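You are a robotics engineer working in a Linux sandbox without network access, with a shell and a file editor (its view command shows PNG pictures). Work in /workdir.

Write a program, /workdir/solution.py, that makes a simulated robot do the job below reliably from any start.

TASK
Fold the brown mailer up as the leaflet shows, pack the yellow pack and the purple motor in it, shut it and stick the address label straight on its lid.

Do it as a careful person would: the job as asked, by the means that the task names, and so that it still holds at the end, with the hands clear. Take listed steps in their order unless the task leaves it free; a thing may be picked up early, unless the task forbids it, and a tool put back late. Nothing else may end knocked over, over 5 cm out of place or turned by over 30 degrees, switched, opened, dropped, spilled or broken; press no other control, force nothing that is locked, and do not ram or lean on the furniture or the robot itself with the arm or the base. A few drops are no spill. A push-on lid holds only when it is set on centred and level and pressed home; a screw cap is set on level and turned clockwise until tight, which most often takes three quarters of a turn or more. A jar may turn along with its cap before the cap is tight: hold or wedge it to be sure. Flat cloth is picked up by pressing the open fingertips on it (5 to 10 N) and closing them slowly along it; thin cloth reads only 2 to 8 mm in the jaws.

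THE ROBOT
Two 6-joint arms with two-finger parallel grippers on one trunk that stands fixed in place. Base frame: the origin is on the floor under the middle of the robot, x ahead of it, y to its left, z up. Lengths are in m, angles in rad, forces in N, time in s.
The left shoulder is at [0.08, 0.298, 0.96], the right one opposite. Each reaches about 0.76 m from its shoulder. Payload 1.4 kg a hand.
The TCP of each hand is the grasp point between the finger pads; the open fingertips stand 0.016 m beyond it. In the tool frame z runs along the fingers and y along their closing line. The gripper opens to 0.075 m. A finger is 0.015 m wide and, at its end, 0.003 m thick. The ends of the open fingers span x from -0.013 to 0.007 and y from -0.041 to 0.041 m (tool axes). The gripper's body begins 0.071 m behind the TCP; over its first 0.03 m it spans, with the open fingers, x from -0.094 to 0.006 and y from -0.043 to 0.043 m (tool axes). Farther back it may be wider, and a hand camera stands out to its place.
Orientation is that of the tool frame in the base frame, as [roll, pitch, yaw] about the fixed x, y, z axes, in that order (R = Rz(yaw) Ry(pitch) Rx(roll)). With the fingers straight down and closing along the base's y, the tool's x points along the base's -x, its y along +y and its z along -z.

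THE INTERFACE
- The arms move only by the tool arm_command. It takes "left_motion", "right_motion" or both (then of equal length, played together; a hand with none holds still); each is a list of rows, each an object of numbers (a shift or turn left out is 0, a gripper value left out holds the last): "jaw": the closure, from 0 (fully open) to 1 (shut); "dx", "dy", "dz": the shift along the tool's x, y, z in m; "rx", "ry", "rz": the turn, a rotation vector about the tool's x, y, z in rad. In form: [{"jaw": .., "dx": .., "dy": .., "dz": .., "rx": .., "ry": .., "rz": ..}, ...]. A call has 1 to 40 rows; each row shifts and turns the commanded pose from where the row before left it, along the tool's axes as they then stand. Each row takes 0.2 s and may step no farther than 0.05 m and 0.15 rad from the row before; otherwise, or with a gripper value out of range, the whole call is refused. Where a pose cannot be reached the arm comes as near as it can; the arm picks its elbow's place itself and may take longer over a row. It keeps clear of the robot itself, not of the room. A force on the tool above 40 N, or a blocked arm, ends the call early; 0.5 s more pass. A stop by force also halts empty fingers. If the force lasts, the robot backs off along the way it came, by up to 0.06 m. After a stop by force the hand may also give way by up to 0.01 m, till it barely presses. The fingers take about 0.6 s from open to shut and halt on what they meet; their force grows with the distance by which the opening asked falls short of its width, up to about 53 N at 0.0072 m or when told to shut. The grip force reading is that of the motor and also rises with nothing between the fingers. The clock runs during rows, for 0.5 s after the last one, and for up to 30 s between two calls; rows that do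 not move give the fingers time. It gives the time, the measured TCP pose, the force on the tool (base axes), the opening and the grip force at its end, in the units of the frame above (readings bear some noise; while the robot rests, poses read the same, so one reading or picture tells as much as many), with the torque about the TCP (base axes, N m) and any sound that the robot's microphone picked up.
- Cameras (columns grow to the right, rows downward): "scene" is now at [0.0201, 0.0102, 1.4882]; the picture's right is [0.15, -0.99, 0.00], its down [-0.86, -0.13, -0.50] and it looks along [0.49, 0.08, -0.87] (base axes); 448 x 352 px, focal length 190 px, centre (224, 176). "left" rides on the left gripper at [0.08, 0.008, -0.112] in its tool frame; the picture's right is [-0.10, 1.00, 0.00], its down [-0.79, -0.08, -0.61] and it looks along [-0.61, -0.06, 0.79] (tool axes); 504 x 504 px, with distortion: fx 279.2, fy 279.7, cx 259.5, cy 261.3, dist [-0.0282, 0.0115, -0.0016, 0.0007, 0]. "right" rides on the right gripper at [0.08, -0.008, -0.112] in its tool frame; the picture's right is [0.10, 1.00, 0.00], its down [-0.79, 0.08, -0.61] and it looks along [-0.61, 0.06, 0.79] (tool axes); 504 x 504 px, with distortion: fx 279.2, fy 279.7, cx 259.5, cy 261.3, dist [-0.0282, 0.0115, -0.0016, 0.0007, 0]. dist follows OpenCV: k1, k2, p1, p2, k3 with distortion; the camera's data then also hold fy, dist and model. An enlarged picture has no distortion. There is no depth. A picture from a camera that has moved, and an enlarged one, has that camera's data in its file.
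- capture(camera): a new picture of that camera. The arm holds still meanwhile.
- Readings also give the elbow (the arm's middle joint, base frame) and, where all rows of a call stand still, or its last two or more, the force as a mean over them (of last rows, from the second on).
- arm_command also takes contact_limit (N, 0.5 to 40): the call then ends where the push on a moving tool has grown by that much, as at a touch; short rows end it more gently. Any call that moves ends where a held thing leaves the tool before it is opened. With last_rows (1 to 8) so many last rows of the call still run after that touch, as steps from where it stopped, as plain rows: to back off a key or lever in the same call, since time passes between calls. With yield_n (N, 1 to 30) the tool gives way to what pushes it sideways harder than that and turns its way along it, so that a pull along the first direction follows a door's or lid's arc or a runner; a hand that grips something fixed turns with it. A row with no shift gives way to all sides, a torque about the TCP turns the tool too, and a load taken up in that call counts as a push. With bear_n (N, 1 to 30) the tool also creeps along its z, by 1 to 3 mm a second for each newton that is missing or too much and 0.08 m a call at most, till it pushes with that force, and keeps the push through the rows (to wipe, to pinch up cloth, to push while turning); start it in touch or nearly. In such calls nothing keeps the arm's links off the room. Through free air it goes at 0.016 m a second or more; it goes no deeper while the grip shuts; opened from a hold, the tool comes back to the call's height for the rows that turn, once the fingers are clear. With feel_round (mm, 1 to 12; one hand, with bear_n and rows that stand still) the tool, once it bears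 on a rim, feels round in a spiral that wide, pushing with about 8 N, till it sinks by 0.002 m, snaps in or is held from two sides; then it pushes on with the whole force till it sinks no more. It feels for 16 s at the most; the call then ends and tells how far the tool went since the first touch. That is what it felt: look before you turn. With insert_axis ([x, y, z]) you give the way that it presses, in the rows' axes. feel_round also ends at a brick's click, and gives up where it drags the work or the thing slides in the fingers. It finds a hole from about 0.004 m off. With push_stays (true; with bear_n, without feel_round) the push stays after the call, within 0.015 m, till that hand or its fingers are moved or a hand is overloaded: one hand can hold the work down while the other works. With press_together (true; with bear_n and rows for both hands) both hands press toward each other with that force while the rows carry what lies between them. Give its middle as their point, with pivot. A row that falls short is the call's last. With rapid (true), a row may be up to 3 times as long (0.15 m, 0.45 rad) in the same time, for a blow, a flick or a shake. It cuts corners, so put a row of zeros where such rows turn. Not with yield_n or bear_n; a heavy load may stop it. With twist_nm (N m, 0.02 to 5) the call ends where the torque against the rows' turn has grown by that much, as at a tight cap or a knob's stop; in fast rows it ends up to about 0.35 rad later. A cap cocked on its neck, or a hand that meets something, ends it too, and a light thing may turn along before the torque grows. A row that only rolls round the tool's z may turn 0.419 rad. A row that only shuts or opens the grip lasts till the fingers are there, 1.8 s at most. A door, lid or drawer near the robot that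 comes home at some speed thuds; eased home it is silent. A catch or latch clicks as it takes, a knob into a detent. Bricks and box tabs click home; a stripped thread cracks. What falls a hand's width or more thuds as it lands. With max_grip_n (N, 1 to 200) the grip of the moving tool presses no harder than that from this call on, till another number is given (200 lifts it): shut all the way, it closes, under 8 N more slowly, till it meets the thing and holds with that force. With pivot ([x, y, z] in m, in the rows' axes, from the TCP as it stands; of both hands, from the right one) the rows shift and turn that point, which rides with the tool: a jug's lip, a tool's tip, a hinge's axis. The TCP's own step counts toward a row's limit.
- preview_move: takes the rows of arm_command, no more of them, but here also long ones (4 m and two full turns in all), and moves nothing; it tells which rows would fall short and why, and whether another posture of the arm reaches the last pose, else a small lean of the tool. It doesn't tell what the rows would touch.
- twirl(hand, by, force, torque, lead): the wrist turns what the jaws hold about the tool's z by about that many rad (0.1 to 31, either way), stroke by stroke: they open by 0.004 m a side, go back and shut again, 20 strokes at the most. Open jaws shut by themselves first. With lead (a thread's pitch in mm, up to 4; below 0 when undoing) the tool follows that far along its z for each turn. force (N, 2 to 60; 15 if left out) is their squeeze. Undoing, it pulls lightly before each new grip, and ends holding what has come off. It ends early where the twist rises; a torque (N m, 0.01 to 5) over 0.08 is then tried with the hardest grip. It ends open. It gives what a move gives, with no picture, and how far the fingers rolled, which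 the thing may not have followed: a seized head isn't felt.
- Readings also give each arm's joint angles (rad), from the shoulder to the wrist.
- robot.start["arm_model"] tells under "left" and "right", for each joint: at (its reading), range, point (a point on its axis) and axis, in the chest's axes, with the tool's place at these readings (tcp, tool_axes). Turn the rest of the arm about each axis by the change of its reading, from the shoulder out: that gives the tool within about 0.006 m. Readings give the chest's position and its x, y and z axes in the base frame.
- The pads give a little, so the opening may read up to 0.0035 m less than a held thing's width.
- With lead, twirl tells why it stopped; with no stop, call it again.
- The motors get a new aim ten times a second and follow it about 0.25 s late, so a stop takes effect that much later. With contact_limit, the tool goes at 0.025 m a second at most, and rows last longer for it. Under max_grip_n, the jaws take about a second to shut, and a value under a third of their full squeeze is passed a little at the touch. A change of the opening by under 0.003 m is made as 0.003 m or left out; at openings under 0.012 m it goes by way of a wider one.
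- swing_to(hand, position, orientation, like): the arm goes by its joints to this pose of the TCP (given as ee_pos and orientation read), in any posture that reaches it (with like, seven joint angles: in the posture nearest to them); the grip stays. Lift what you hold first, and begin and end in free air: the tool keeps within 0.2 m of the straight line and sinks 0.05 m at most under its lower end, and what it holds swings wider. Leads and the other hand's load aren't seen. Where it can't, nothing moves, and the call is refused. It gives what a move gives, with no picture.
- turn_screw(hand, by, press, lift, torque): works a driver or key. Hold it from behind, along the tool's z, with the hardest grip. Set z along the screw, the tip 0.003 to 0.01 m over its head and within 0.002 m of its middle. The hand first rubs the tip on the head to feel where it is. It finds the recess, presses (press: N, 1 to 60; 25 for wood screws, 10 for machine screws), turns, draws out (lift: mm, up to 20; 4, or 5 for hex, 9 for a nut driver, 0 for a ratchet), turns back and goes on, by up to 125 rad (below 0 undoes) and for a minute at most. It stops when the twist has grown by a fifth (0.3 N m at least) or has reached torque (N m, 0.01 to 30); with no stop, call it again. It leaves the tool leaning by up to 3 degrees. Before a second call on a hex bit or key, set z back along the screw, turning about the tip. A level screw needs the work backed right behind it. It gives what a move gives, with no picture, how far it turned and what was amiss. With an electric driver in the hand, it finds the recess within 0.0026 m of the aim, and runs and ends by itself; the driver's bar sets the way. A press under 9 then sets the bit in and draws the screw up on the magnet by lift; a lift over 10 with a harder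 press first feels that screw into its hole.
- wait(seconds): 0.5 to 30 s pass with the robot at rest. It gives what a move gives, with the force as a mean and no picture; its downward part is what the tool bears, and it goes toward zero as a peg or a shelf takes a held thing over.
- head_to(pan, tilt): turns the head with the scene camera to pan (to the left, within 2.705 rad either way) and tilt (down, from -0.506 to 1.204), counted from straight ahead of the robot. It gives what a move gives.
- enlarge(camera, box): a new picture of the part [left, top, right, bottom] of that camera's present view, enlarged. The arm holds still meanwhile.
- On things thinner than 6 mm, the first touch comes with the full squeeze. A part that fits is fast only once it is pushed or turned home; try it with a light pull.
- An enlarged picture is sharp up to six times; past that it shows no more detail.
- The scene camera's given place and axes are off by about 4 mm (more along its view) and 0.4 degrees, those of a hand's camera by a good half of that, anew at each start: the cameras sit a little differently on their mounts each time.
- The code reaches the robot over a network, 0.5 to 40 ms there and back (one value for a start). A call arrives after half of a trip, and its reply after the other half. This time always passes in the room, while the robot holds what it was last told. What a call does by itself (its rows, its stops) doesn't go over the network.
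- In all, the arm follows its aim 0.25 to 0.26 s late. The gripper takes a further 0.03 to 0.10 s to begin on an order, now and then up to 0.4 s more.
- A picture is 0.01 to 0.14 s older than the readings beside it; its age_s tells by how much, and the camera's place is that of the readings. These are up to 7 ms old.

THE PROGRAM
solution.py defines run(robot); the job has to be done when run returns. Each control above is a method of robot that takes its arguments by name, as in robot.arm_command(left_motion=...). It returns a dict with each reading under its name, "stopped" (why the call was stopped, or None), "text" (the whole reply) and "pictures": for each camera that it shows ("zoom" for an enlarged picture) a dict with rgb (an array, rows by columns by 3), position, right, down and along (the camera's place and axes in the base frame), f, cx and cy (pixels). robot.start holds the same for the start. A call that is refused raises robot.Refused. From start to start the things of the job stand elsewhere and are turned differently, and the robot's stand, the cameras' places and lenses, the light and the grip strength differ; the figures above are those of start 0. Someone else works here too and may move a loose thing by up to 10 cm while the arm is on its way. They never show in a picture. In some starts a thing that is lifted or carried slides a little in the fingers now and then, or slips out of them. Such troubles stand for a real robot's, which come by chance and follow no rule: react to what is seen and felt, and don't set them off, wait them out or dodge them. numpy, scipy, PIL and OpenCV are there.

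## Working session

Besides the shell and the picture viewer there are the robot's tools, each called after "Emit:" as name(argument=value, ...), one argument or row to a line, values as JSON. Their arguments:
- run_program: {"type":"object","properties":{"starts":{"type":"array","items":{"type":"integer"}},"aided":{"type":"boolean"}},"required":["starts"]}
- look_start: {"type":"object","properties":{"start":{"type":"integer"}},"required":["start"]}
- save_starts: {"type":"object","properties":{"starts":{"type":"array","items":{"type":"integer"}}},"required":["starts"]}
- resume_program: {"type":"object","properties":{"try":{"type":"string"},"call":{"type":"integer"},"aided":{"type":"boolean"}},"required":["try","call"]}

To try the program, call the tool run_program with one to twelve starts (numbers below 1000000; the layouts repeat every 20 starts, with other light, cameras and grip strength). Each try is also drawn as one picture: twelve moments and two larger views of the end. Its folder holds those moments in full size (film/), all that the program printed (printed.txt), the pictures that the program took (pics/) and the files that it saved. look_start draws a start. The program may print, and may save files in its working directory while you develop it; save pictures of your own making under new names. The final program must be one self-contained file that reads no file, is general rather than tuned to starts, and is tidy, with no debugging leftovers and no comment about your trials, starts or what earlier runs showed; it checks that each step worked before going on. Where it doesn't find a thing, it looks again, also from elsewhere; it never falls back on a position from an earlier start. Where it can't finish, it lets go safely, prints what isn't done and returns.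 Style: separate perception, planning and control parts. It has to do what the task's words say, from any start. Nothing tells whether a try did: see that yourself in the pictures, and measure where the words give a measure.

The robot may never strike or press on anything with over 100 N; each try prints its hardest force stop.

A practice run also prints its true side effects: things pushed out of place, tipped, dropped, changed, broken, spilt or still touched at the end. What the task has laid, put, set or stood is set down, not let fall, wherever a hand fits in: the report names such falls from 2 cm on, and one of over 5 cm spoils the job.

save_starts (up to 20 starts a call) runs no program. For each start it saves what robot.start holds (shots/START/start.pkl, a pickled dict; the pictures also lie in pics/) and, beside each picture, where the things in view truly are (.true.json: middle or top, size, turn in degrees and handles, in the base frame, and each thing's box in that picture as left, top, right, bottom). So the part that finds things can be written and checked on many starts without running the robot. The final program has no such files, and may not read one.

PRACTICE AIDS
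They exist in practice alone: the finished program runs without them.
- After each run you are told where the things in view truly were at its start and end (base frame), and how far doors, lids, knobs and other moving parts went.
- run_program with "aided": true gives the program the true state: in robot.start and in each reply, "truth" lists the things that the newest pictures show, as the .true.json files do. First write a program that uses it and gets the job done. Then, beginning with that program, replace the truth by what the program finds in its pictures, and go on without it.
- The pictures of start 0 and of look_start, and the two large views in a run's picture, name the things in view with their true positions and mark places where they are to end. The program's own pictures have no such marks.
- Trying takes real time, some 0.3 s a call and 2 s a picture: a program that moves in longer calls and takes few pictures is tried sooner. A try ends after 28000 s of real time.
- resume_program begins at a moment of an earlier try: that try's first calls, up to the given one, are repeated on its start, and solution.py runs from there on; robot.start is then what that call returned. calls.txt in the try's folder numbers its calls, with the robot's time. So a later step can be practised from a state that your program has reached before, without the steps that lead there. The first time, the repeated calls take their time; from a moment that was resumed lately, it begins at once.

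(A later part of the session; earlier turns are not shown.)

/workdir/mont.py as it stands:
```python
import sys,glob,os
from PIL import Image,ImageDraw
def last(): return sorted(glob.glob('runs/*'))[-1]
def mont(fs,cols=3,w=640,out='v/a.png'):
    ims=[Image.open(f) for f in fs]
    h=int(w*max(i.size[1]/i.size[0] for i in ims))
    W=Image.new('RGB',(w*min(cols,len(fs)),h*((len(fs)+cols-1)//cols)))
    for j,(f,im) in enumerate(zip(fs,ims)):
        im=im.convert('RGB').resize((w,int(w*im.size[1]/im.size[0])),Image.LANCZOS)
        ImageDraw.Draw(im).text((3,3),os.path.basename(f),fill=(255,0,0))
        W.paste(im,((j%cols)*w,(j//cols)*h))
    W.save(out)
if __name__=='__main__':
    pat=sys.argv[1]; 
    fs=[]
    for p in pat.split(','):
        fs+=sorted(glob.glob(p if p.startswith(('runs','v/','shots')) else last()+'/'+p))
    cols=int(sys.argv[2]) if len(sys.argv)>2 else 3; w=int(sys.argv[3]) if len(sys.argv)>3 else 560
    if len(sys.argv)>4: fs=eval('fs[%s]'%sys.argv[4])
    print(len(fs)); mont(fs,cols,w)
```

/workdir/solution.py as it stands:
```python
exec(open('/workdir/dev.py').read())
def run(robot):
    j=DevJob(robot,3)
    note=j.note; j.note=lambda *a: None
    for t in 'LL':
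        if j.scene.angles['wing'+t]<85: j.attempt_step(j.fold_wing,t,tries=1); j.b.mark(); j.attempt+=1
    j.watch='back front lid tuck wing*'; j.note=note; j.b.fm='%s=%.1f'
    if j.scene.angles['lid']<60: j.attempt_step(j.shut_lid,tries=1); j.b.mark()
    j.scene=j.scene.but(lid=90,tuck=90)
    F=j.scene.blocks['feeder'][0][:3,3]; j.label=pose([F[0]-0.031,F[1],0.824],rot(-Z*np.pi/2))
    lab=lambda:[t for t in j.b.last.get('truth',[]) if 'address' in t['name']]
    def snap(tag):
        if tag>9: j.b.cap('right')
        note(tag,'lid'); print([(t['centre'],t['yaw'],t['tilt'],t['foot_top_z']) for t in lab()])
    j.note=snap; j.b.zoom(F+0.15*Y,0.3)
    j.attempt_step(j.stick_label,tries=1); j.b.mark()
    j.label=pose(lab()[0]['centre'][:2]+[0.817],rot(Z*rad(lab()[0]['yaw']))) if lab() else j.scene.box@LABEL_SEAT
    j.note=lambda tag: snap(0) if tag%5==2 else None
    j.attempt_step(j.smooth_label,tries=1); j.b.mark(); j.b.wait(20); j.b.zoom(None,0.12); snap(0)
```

View /workdir/v/a.png

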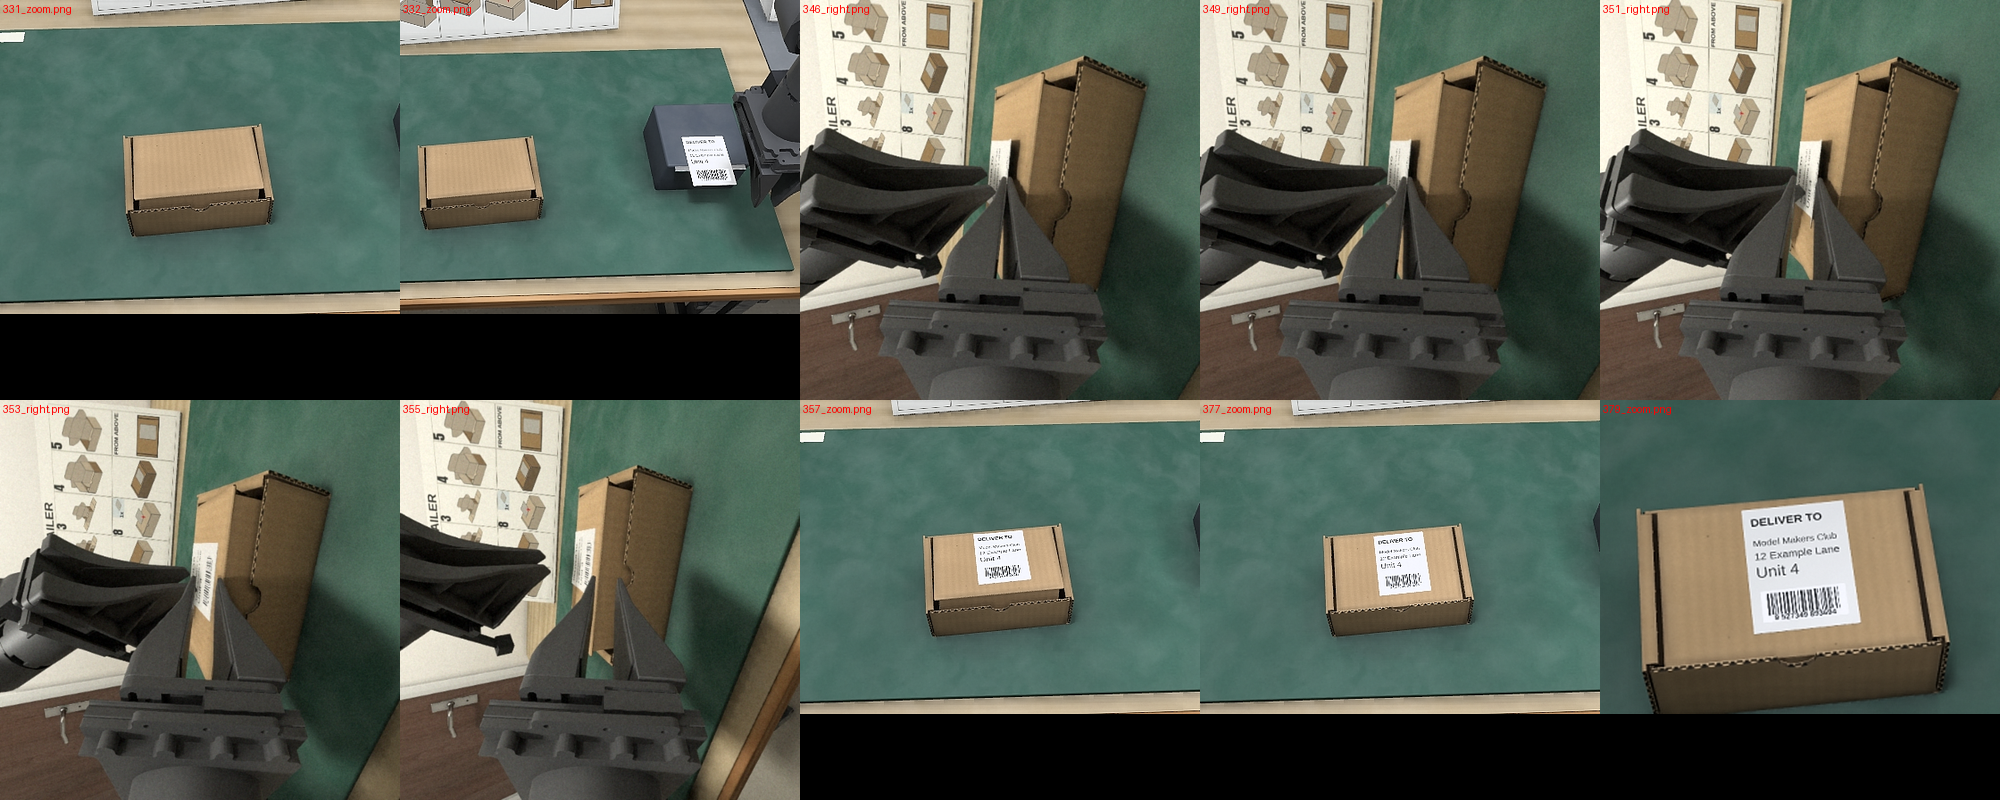

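```bash
cd /workdir
cat vis0.py; cat t5.py; python3 - <<'E'
import pickle,numpy as np
np.set_printoptions(precision=1,suppress=True,linewidth=200)
f=open('runs/071_start3/track.pkl','rb'); D=[]
while 1:
    try: D.append(pickle.load(f))
    except EOFError: break
for h in ('left','right'):
    rows=[]
    for d in D:
        if h in d and not d[h][3].any():
            q0,Q,q,_=d[h]; Q=np.vstack([q0,Q]); st=np.zeros(6)
            for dq in np.diff(Q,axis=0): st=np.clip(st+dq,-0.03,0.03)
            rows.append((st/0.03,(Q[-1]-q)*1e3))
    S,E=np.array([r[0] for r in rows]),np.array([r[1] for r in rows])
    for j in range(6):
        print(h,j,'+',np.sort(E[S[:,j]>0.9,j]),'-',np.sort(E[S[:,j]<-0.9,j]))
E
```

```text
import numpy as np, cv2
from scipy.spatial.transform import Rotation as Ro
from scipy.ndimage import map_coordinates
HALF=[[(0.010,-0.1165),(0.080,-0.1165)],[(0.083,-0.1135),(0.103,-0.1135),(0.1272,-0.099),(0.1272,-0.058)],[(0.130,-0.053),(0.148,-0.053)],[(0.150,-0.049),(0.2182,-0.0455),(0.2182,-0.012)],[(0.2182,0.012),(0.2182,0.0455),(0.150,0.049)],[(0.148,0.053),(0.130,0.053)],[(0.1272,0.058),(0.1272,0.099),(0.103,0.1135)],[(0.128,0.162),(0.128,0.19),(0.0728,0.209)],[(0.068,0.218),(0.067,0.255)],[(0.05,0.275),(0,0.275)]]
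def samples(step=0.004):
    P=[];N=[]
    for ch in HALF:
        for a,b in zip(ch[:-1],ch[1:]):
            a=np.array(a);b=np.array(b);L=np.linalg.norm(b-a);n=max(1,int(L/step)); t=(b-a)/L
            for k in range(n):
                p=a+(b-a)*(k+.5)/n
                for s in(1,-1): P.append([s*p[0],p[1],0.0015]);N.append([s*t[1],-t[0],0])
    return np.array(P),np.array(N)
SP,SN=samples()
def proj(p,X):
    x=X[...,0]/X[...,2];y=X[...,1]/X[...,2]
    if 'dist' in p:
        k1,k2,p1,p2,k3=p['dist'];r=np.minimum(x*x+y*y,4);g=1+k1*r+k2*r*r
        x,y=x*g+2*p1*x*y+p2*(r+2*x*x),y*g+p1*(r+2*y*y)+2*p2*x*y
    return np.stack([p['cx']+p['f']*x-0.5,p['cy']+p.get('fy',p['f'])*y-0.5],-1)
def camT(p):
    T=np.eye(4);T[:3,:3]=Ro.from_matrix(np.array([p['right'],p['down'],p['along']]).T).as_matrix();T[:3,3]=p['position'];return T
def expT(x):
    T=np.eye(4);T[:3,:3]=Ro.from_rotvec(x[3:]).as_matrix();T[:3,3]=x[:3];return T
def logT(T): return np.r_[T[:3,3],Ro.from_matrix(T[:3,:3]).as_rotvec()]
def app(T,P): return P@T[:3,:3].T+T[:3,3]
inv=np.linalg.inv
def boxT(c,yaw): return expT(np.r_[c[0],c[1],0.7505,0,0,np.radians(yaw)])
def fit_flat(p,B,draw=None):
    """B: blank pose in world. returns the corrected camera pose in world"""
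    C0=camT(p); im=cv2.GaussianBlur(p['rgb'].astype('f4'),(0,0),0.6)
    rg=(im[...,0]-im[...,1])/(im[...,0]+im[...,1]+10); h,w=rg.shape
    x=np.zeros(6); sig=np.r_[[0.02]*3,[0.08]*3]
    f=lambda x,P: proj(p,app(inv(C0@expT(x))@B,P))
    for L in (36,24,14,8,5,3,3):
        uv=f(x,SP); t=f(x,SP+np.cross([0,0,1],SN)*1e-3)-uv; n=np.c_[t[:,1],-t[:,0]]; n/=np.linalg.norm(n,axis=1)[:,None]
        n*=np.sign(((f(x,SP+SN*1e-3)-uv)*n).sum(1))[:,None]
        s=np.arange(-L-6,L+6.1,0.5); Q=uv[:,None]+n[:,None]*s[:,None]
        red=map_coordinates(im[...,0],[Q[...,1],Q[...,0]],order=1,cval=np.nan); col=map_coordinates(rg,[Q[...,1],Q[...,0]],order=1,cval=np.nan)
        g=np.nan_to_num(red[:,11:-13]-red[:,13:-11]); ok=(col[:,6:-18]>0.035)&(col[:,24:]<-0.05)
        g=g*ok; sc=g*np.exp(-(s[12:-12]/L)**2); k=np.clip(sc.argmax(1),1,g.shape[1]-2); i=np.arange(len(k))
        a,b,c=g[i,k-1],g[i,k],g[i,k+1]; d=s[12:-12][k]+0.5*np.clip(0.5*(a-c)/(a-2*b+c-1e-6),-1,1)
        m=(b>8)&(app(inv(C0@expT(x))@B,SP)[:,2]>0.03); tgt=uv+n*d[:,None]
        for it in range(4):
            u=f(x,SP[m]); r=((tgt[m]-u)*n[m]).sum(1)
            J=np.stack([((f(x+e*1e-5,SP[m])-u)*n[m]).sum(1)/1e-5 for e in np.eye(6)],1)
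            W=1/(1+(r/(L/4))**2)/(L/3)**2
            x=x+np.linalg.solve(J.T@(J*W[:,None])+np.diag(1/sig**2),J.T@(W*r)-x/sig**2)
    if draw is not None:
        o=p['rgb'][...,::-1].copy()
        for q,mm in zip(f(x,SP),m):
            if abs(q).max()<2000: cv2.circle(o,tuple(np.int32(q*16)),12,(255,0,255) if mm else (255,255,0),-1,cv2.LINE_AA,4)
        draw.append(o)
    R=np.full(len(SP),np.nan);R[m]=r
    return C0@expT(x),R
exec(open('dev.py').read())
import vis0
for n in [3,9]:
    start,truth,data=pickle.load(open(f'runs/012_start{n}/cal.pkl','rb'))
    m=truth['brown mailer']; B=vis0.boxT(m['centre'],m['yaw']); cal={}
    for h in HANDS:
        A=Arm(start,h); D=[]
        for d in data:
            if d['h']!=h: continue
            C,r=vis0.fit_flat(d['pic'],B)
            if np.isfinite(r).sum()<110 or np.nanmedian(abs(r))>0.3: continue
            q=np.array(d['joint angles'])[JOINTS]; E=pose(d['ee_pos'],Rotation.from_euler('xyz',d['orientation']).as_matrix())
            q=A.solve(E,q,q-1,q+1)[0]
            D.append((q,C@inv(vis0.camT(d['pic']))@E))
        def res(x):
            A.set_errors(x); out=[]
            for q,Et in D:
                P=A.true_pose(q)@A.mount; out+=[(P-Et)[:3,3]*1000,np.degrees(rotvec(P[:3,:3]@Et[:3,:3].T))*3]
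            return np.r_[np.concatenate(out),x/np.r_[0.01,0.02,0.02,0.06,0.06,0.06,[0.01]*3,[0.01]*3,[0.003]*3,[0.004]*3]]
        s=least_squares(res,np.zeros(18),x_scale=0.01,loss='soft_l1'); cal[h]=s.x
        print(n,h,np.sqrt((s.fun[:-18].reshape(-1,6)**2).mean(0)).round(2),np.degrees(s.x[:6]).round(2),(s.x[6:9]*1000).round(1),np.degrees(s.x[9:12]).round(2),(s.x[12:15]*1000).round(1))
    pickle.dump(cal,open(f'cal{n}.pkl','wb'))
left 0 + [-2.5 -0.2  0.1  2.   4.5] - [-9.8 -6.8 -4.8 -4.6 -1.4  0.2]
left 1 + [-28.4  -8.8  -5.5   2.7   3.8] - [-26.8 -16.1 -15.8 -15.1  -9.9  -8.1  -7.1  -5.1]
left 2 + [-3.9 -2.  -1.5  0.   0.   1.4 11.7 12.7 18.4] - [-13.5  -9.7  -8.7  -7.6  -6.4  -3.    0.    5.2  37.5]
left 3 + [-19.5  -8.5  -7.1  -6.1  -0.3  -0.2   0.9   2.9   8.3] - [-28.5 -26.9 -20.   -7.   -5.6  -4.8  -4.1  -1.4]
left 4 + [-11.6  -9.6  -9.6   1.3] - [-18.6 -16.7 -12.3 -10.   -9.4  -6.    7. ]
left 5 + [-2.4 -1.6  3.1  8.6] - [-14.4  -9.4  -6.6  -6.5   1.5]
right 0 + [-1.8 -1.1  5.8  6.3] - [-10.3  -8.3  -5.3   1.8]
right 1 + [ 0.   3.4 10.1 10.3 22.2] - [-11.4  -7.2  -4.8  -4.4  -0.8  10.5]
right 2 + [ 5.   6.7  7.1 11.2 27.2 27.2 27.2 27.2 27.2 27.2 27.2 27.2 27.2 27.2 27.2 27.2 27.2] - [-23.4  -4.6   1.3   3.7]
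right 3 + [-16.2 -10.4  -2.3   8.1  16.6  30.4] - [-16.7 -16.6 -15.7 -15.2 -13.6 -12.5  -7.8  -6.9  -4.5]
right 4 + [-3.5  2.3  5.2] - [-25.4  -9.5  -6.3  -2.9  -1.4]
right 5 + [ 4.3 10.9 12.8 16.1 17.  31.4] - [14.7 15.2]
```

```bash
cd /workdir && ls runs/*/z_*.pkl | cut -d/ -f2 | uniq -c | tr '\n' ' '; python3 - <<'E'
import pickle,glob,numpy as np
p,j,o,t=pickle.load(open('runs/066_start3/z_149.pkl','rb')); print({k:(v if k!='rgb' else v.shape) for k,v in p.items()})
for f in sorted(glob.glob('runs/071_start3/z_*.pkl')):
    p=pickle.load(open(f,'rb'))[0]; print(p['rgb'].shape,p['f'],p['cx'],p['cy'],p['along'])
for n in range(20):
    s=pickle.load(open(f'shots/{n}/start.pkl','rb')); p=s['pictures']['scene']; print(n,np.round(p['position'],3),np.round(p['along'],2),p['f'],p['rgb'].shape,np.round(s['left_ee_pos'],2),np.round(s['right_ee_pos'],2),s['head pan, tilt'])
print([k for k in s]); print({k:v for k,v in s['pictures']['left'].items() if k!='rgb'})
E
python3 mont.py 'shots/*/pics/000_scene.png' 5 400
```

```text
      2 023_start3       3 025_start3       1 026_start3       1 028_start3       1 029_start3       2 035_start3       2 036_start3       3 037_start3       2 038_start3       1 039_start3       2 040_start3       2 041_start3       1 042_start3       3 043_start3       3 045_start3       4 046_start3       7 047_start3       6 048_start3       1 049_start3       2 050_start3       3 051_start3       2 052_start3       5 053_start3       5 054_start3       4 055_start3       1 056_start3       1 057_start3       1 058_start3      10 059_start3       7 060_start3       7 062_start3       4 063_start3       1 064_start3       1 065_start3      10 066_start3       3 067_start3       6 068_start3       6 069_start3      17 070_start3       6 071_start3 {'position':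 array([ 0.0235, -0.0019,  1.491 ]), 'right': array([-0.0276, -0.9996,  0.    ]), 'down': array([-0.8474,  0.0234, -0.5304]), 'along': array([ 0.5302, -0.0147, -0.8477]), 'f': 736.2, 'cx': 228.2, 'cy': 157.0, 'age_s': 0.098, 'rgb': (352, 448, 3)}
(352, 448, 3) 736.2 240.9 157.0 [ 0.5302 -0.0147 -0.8477]
(352, 448, 3) 736.2 240.9 161.2 [ 0.5302 -0.0147 -0.8477]
(352, 448, 3) 614.5 105.8 170.7 [ 0.5302 -0.0147 -0.8477]
(352, 448, 3) 736.2 240.9 161.2 [ 0.5302 -0.0147 -0.8477]
(352, 448, 3) 736.2 240.9 161.2 [ 0.5302 -0.0146 -0.8477]
(352, 448, 3) 1530.2 254.7 140.9 [ 0.5302 -0.0147 -0.8477]
0 [0.02  0.01  1.488] [ 0.49  0.08 -0.87] 190.5 (352, 448, 3) [0.37 0.26 0.96] [ 0.27 -0.02  0.97] [0.154, 1.052]
1 [ 0.021 -0.006  1.489] [ 0.5  -0.04 -0.86] 217.2 (352, 448, 3) [0.27 0.46 0.96] [ 0.31 -0.12  0.97] [-0.087, 1.045]
2 [0.024 0.012 1.492] [ 0.54  0.09 -0.84] 176.8 (352, 448, 3) [0.34 0.2  0.97] [ 0.32 -0.09  0.96] [0.169, 0.99]
3 [ 0.024 -0.002  1.491] [ 0.53 -0.01 -0.85] 174.2 (352, 448, 3) [0.33 0.21 0.97] [ 0.3  -0.14  0.99] [-0.028, 1.012]
4 [0.019 0.02  1.489] [ 0.49  0.15 -0.86] 199.7 (352, 448, 3) [0.34 0.4  0.97] [0.27 0.04 0.96] [0.291, 1.04]
5 [2.500e-02 1.000e-03 1.493e+00] [ 0.55  0.01 -0.83] 168.1 (352, 448, 3) [0.29 0.16 1.  ] [ 0.25 -0.1   1.02] [0.014, 0.986]
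6 [ 0.011 -0.003  1.48 ] [ 0.37 -0.02 -0.93] 194.6 (352, 448, 3) [0.24 0.48 1.03] [ 0.32 -0.09  0.97] [-0.056, 1.187]
7 [0.025 0.003 1.493] [ 0.55  0.02 -0.83] 197.1 (352, 448, 3) [0.32 0.23 0.97] [ 0.27 -0.06  0.99] [0.042, 0.983]
8 [0.022 0.005 1.489] [ 0.51  0.04 -0.86] 197.8 (352, 448, 3) [0.36 0.23 0.97] [ 0.32 -0.09  0.96] [0.075, 1.037]
9 [0.02  0.015 1.489] [ 0.5   0.11 -0.86] 231.3 (352, 448, 3) [0.28 0.28 1.03] [0.27 0.01 0.99] [0.227, 1.037]
10 [0.021 0.007 1.489] [ 0.5   0.05 -0.86] 212.1 (352, 448, 3) [0.29 0.26 0.97] [ 0.27 -0.04  0.97] [0.098, 1.042]
11 [ 2.400e-02 -1.000e-03  1.492e+00] [ 0.54 -0.01 -0.84] 174.8 (352, 448, 3) [0.34 0.2  0.96] [ 0.27 -0.05  0.97] [-0.014, 0.997]
12 [0.03  0.016 1.501] [ 0.62  0.13 -0.77] 167.2 (352, 448, 3) [0.32 0.23 0.96] [ 0.26 -0.07  0.97] [0.206, 0.88]
13 [0.02  0.016 1.489] [ 0.49  0.12 -0.86] 176.9 (352, 448, 3) [0.2  0.52 0.97] [ 0.27 -0.01  0.96] [0.234, 1.044]
14 [ 2.30e-02 -1.00e-03  1.49e+00] [ 0.53 -0.01 -0.85] 168.4 (352, 448, 3) [0.25 0.1  1.02] [ 0.27 -0.44  0.96] [-0.01, 1.018]
15 [0.02  0.008 1.488] [ 0.49  0.06 -0.87] 169.6 (352, 448, 3) [0.25 0.34 0.97] [ 0.27 -0.02  0.99] [0.115, 1.054]
16 [0.023 0.022 1.494] [ 0.54  0.17 -0.82] 216.8 (352, 448, 3) [0.34 0.38 0.97] [ 0.27 -0.    0.96] [0.307, 0.965]
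17 [2.800e-02 1.000e-03 1.495e+00] [ 0.58  0.01 -0.81] 187.1 (352, 448, 3) [0.3  0.15 1.02] [ 0.31 -0.13  0.97] [0.017, 0.949]
18 [ 0.023 -0.009  1.491] [ 0.53 -0.07 -0.85] 205.3 (352, 448, 3) [0.32 0.09 0.97] [ 0.29 -0.17  1.02] [-0.127, 1.009]
19 [ 0.017 -0.006  1.485] [ 0.45 -0.04 -0.89] 191.3 (352, 448, 3) [0.26 0.08 1.  ] [ 0.3  -0.15  0.99] [-0.099, 1.103]
['stopped', 'text', 't', 'left_ee_pos', 'left_orientation', 'left_wrist_force', 'left_moment', 'left_opening', 'left_grip_force', 'left_joint angles', 'left_elbow', 'right_ee_pos', 'right_orientation', 'right_wrist_force', 'right_moment', 'right_opening', 'right_grip_force', 'right_joint angles', 'right_elbow', 'chest position', 'chest axes', 'head pan, tilt', 'pictures', 'arm_model']
{'position': array([0.1804, 0.0898, 1.1114]), 'right': array([0.095 , 0.9955, 0.0058]), 'down': array([ 0.7865, -0.0786,  0.6126]), 'along': array([ 0.6103, -0.0537, -0.7904]), 'f': 279.2, 'cx': 259.5, 'cy': 261.3, 'fy': 279.7, 'dist': array([-0.0282,  0.0115, -0.0016,  0.0007,  0.    ]), 'model': 'radial', 'age_s': 0.036}
20
```

View /workdir/v/a.png

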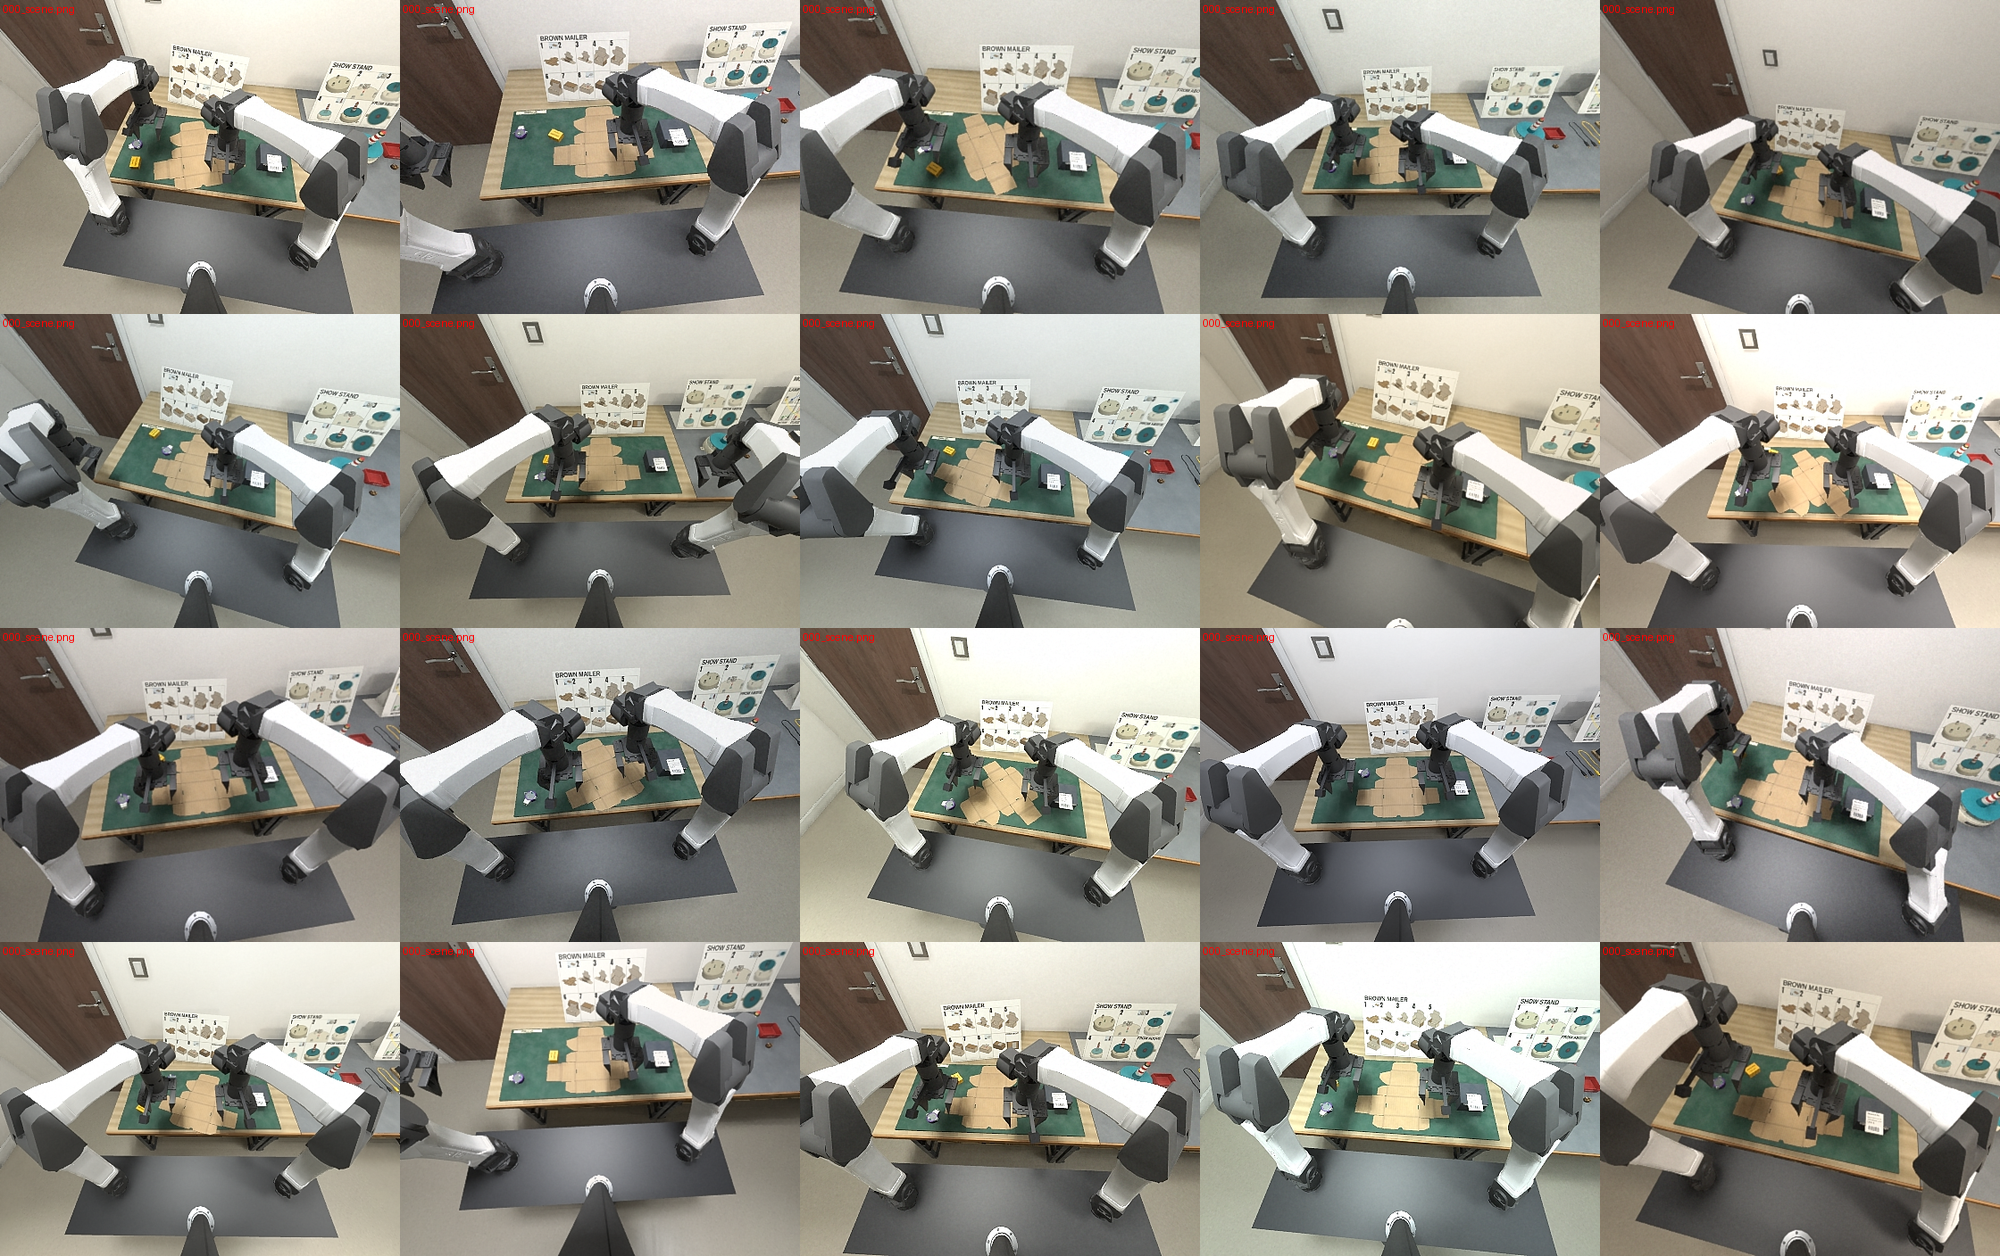

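```bash
cd /workdir && wc -l src/*.py dev.py solution.py vis0.py t5.py
```

```text
  128 src/a_geom.py
   98 src/b_arm.py
   59 src/c_box.py
  154 src/d_clear.py
  169 src/e_plan.py
  162 src/f_ctrl.py
   81 src/g_moves.py
  618 src/h_job.py
  124 dev.py
   19 solution.py
   55 vis0.py
   22 t5.py
 1689 total
```

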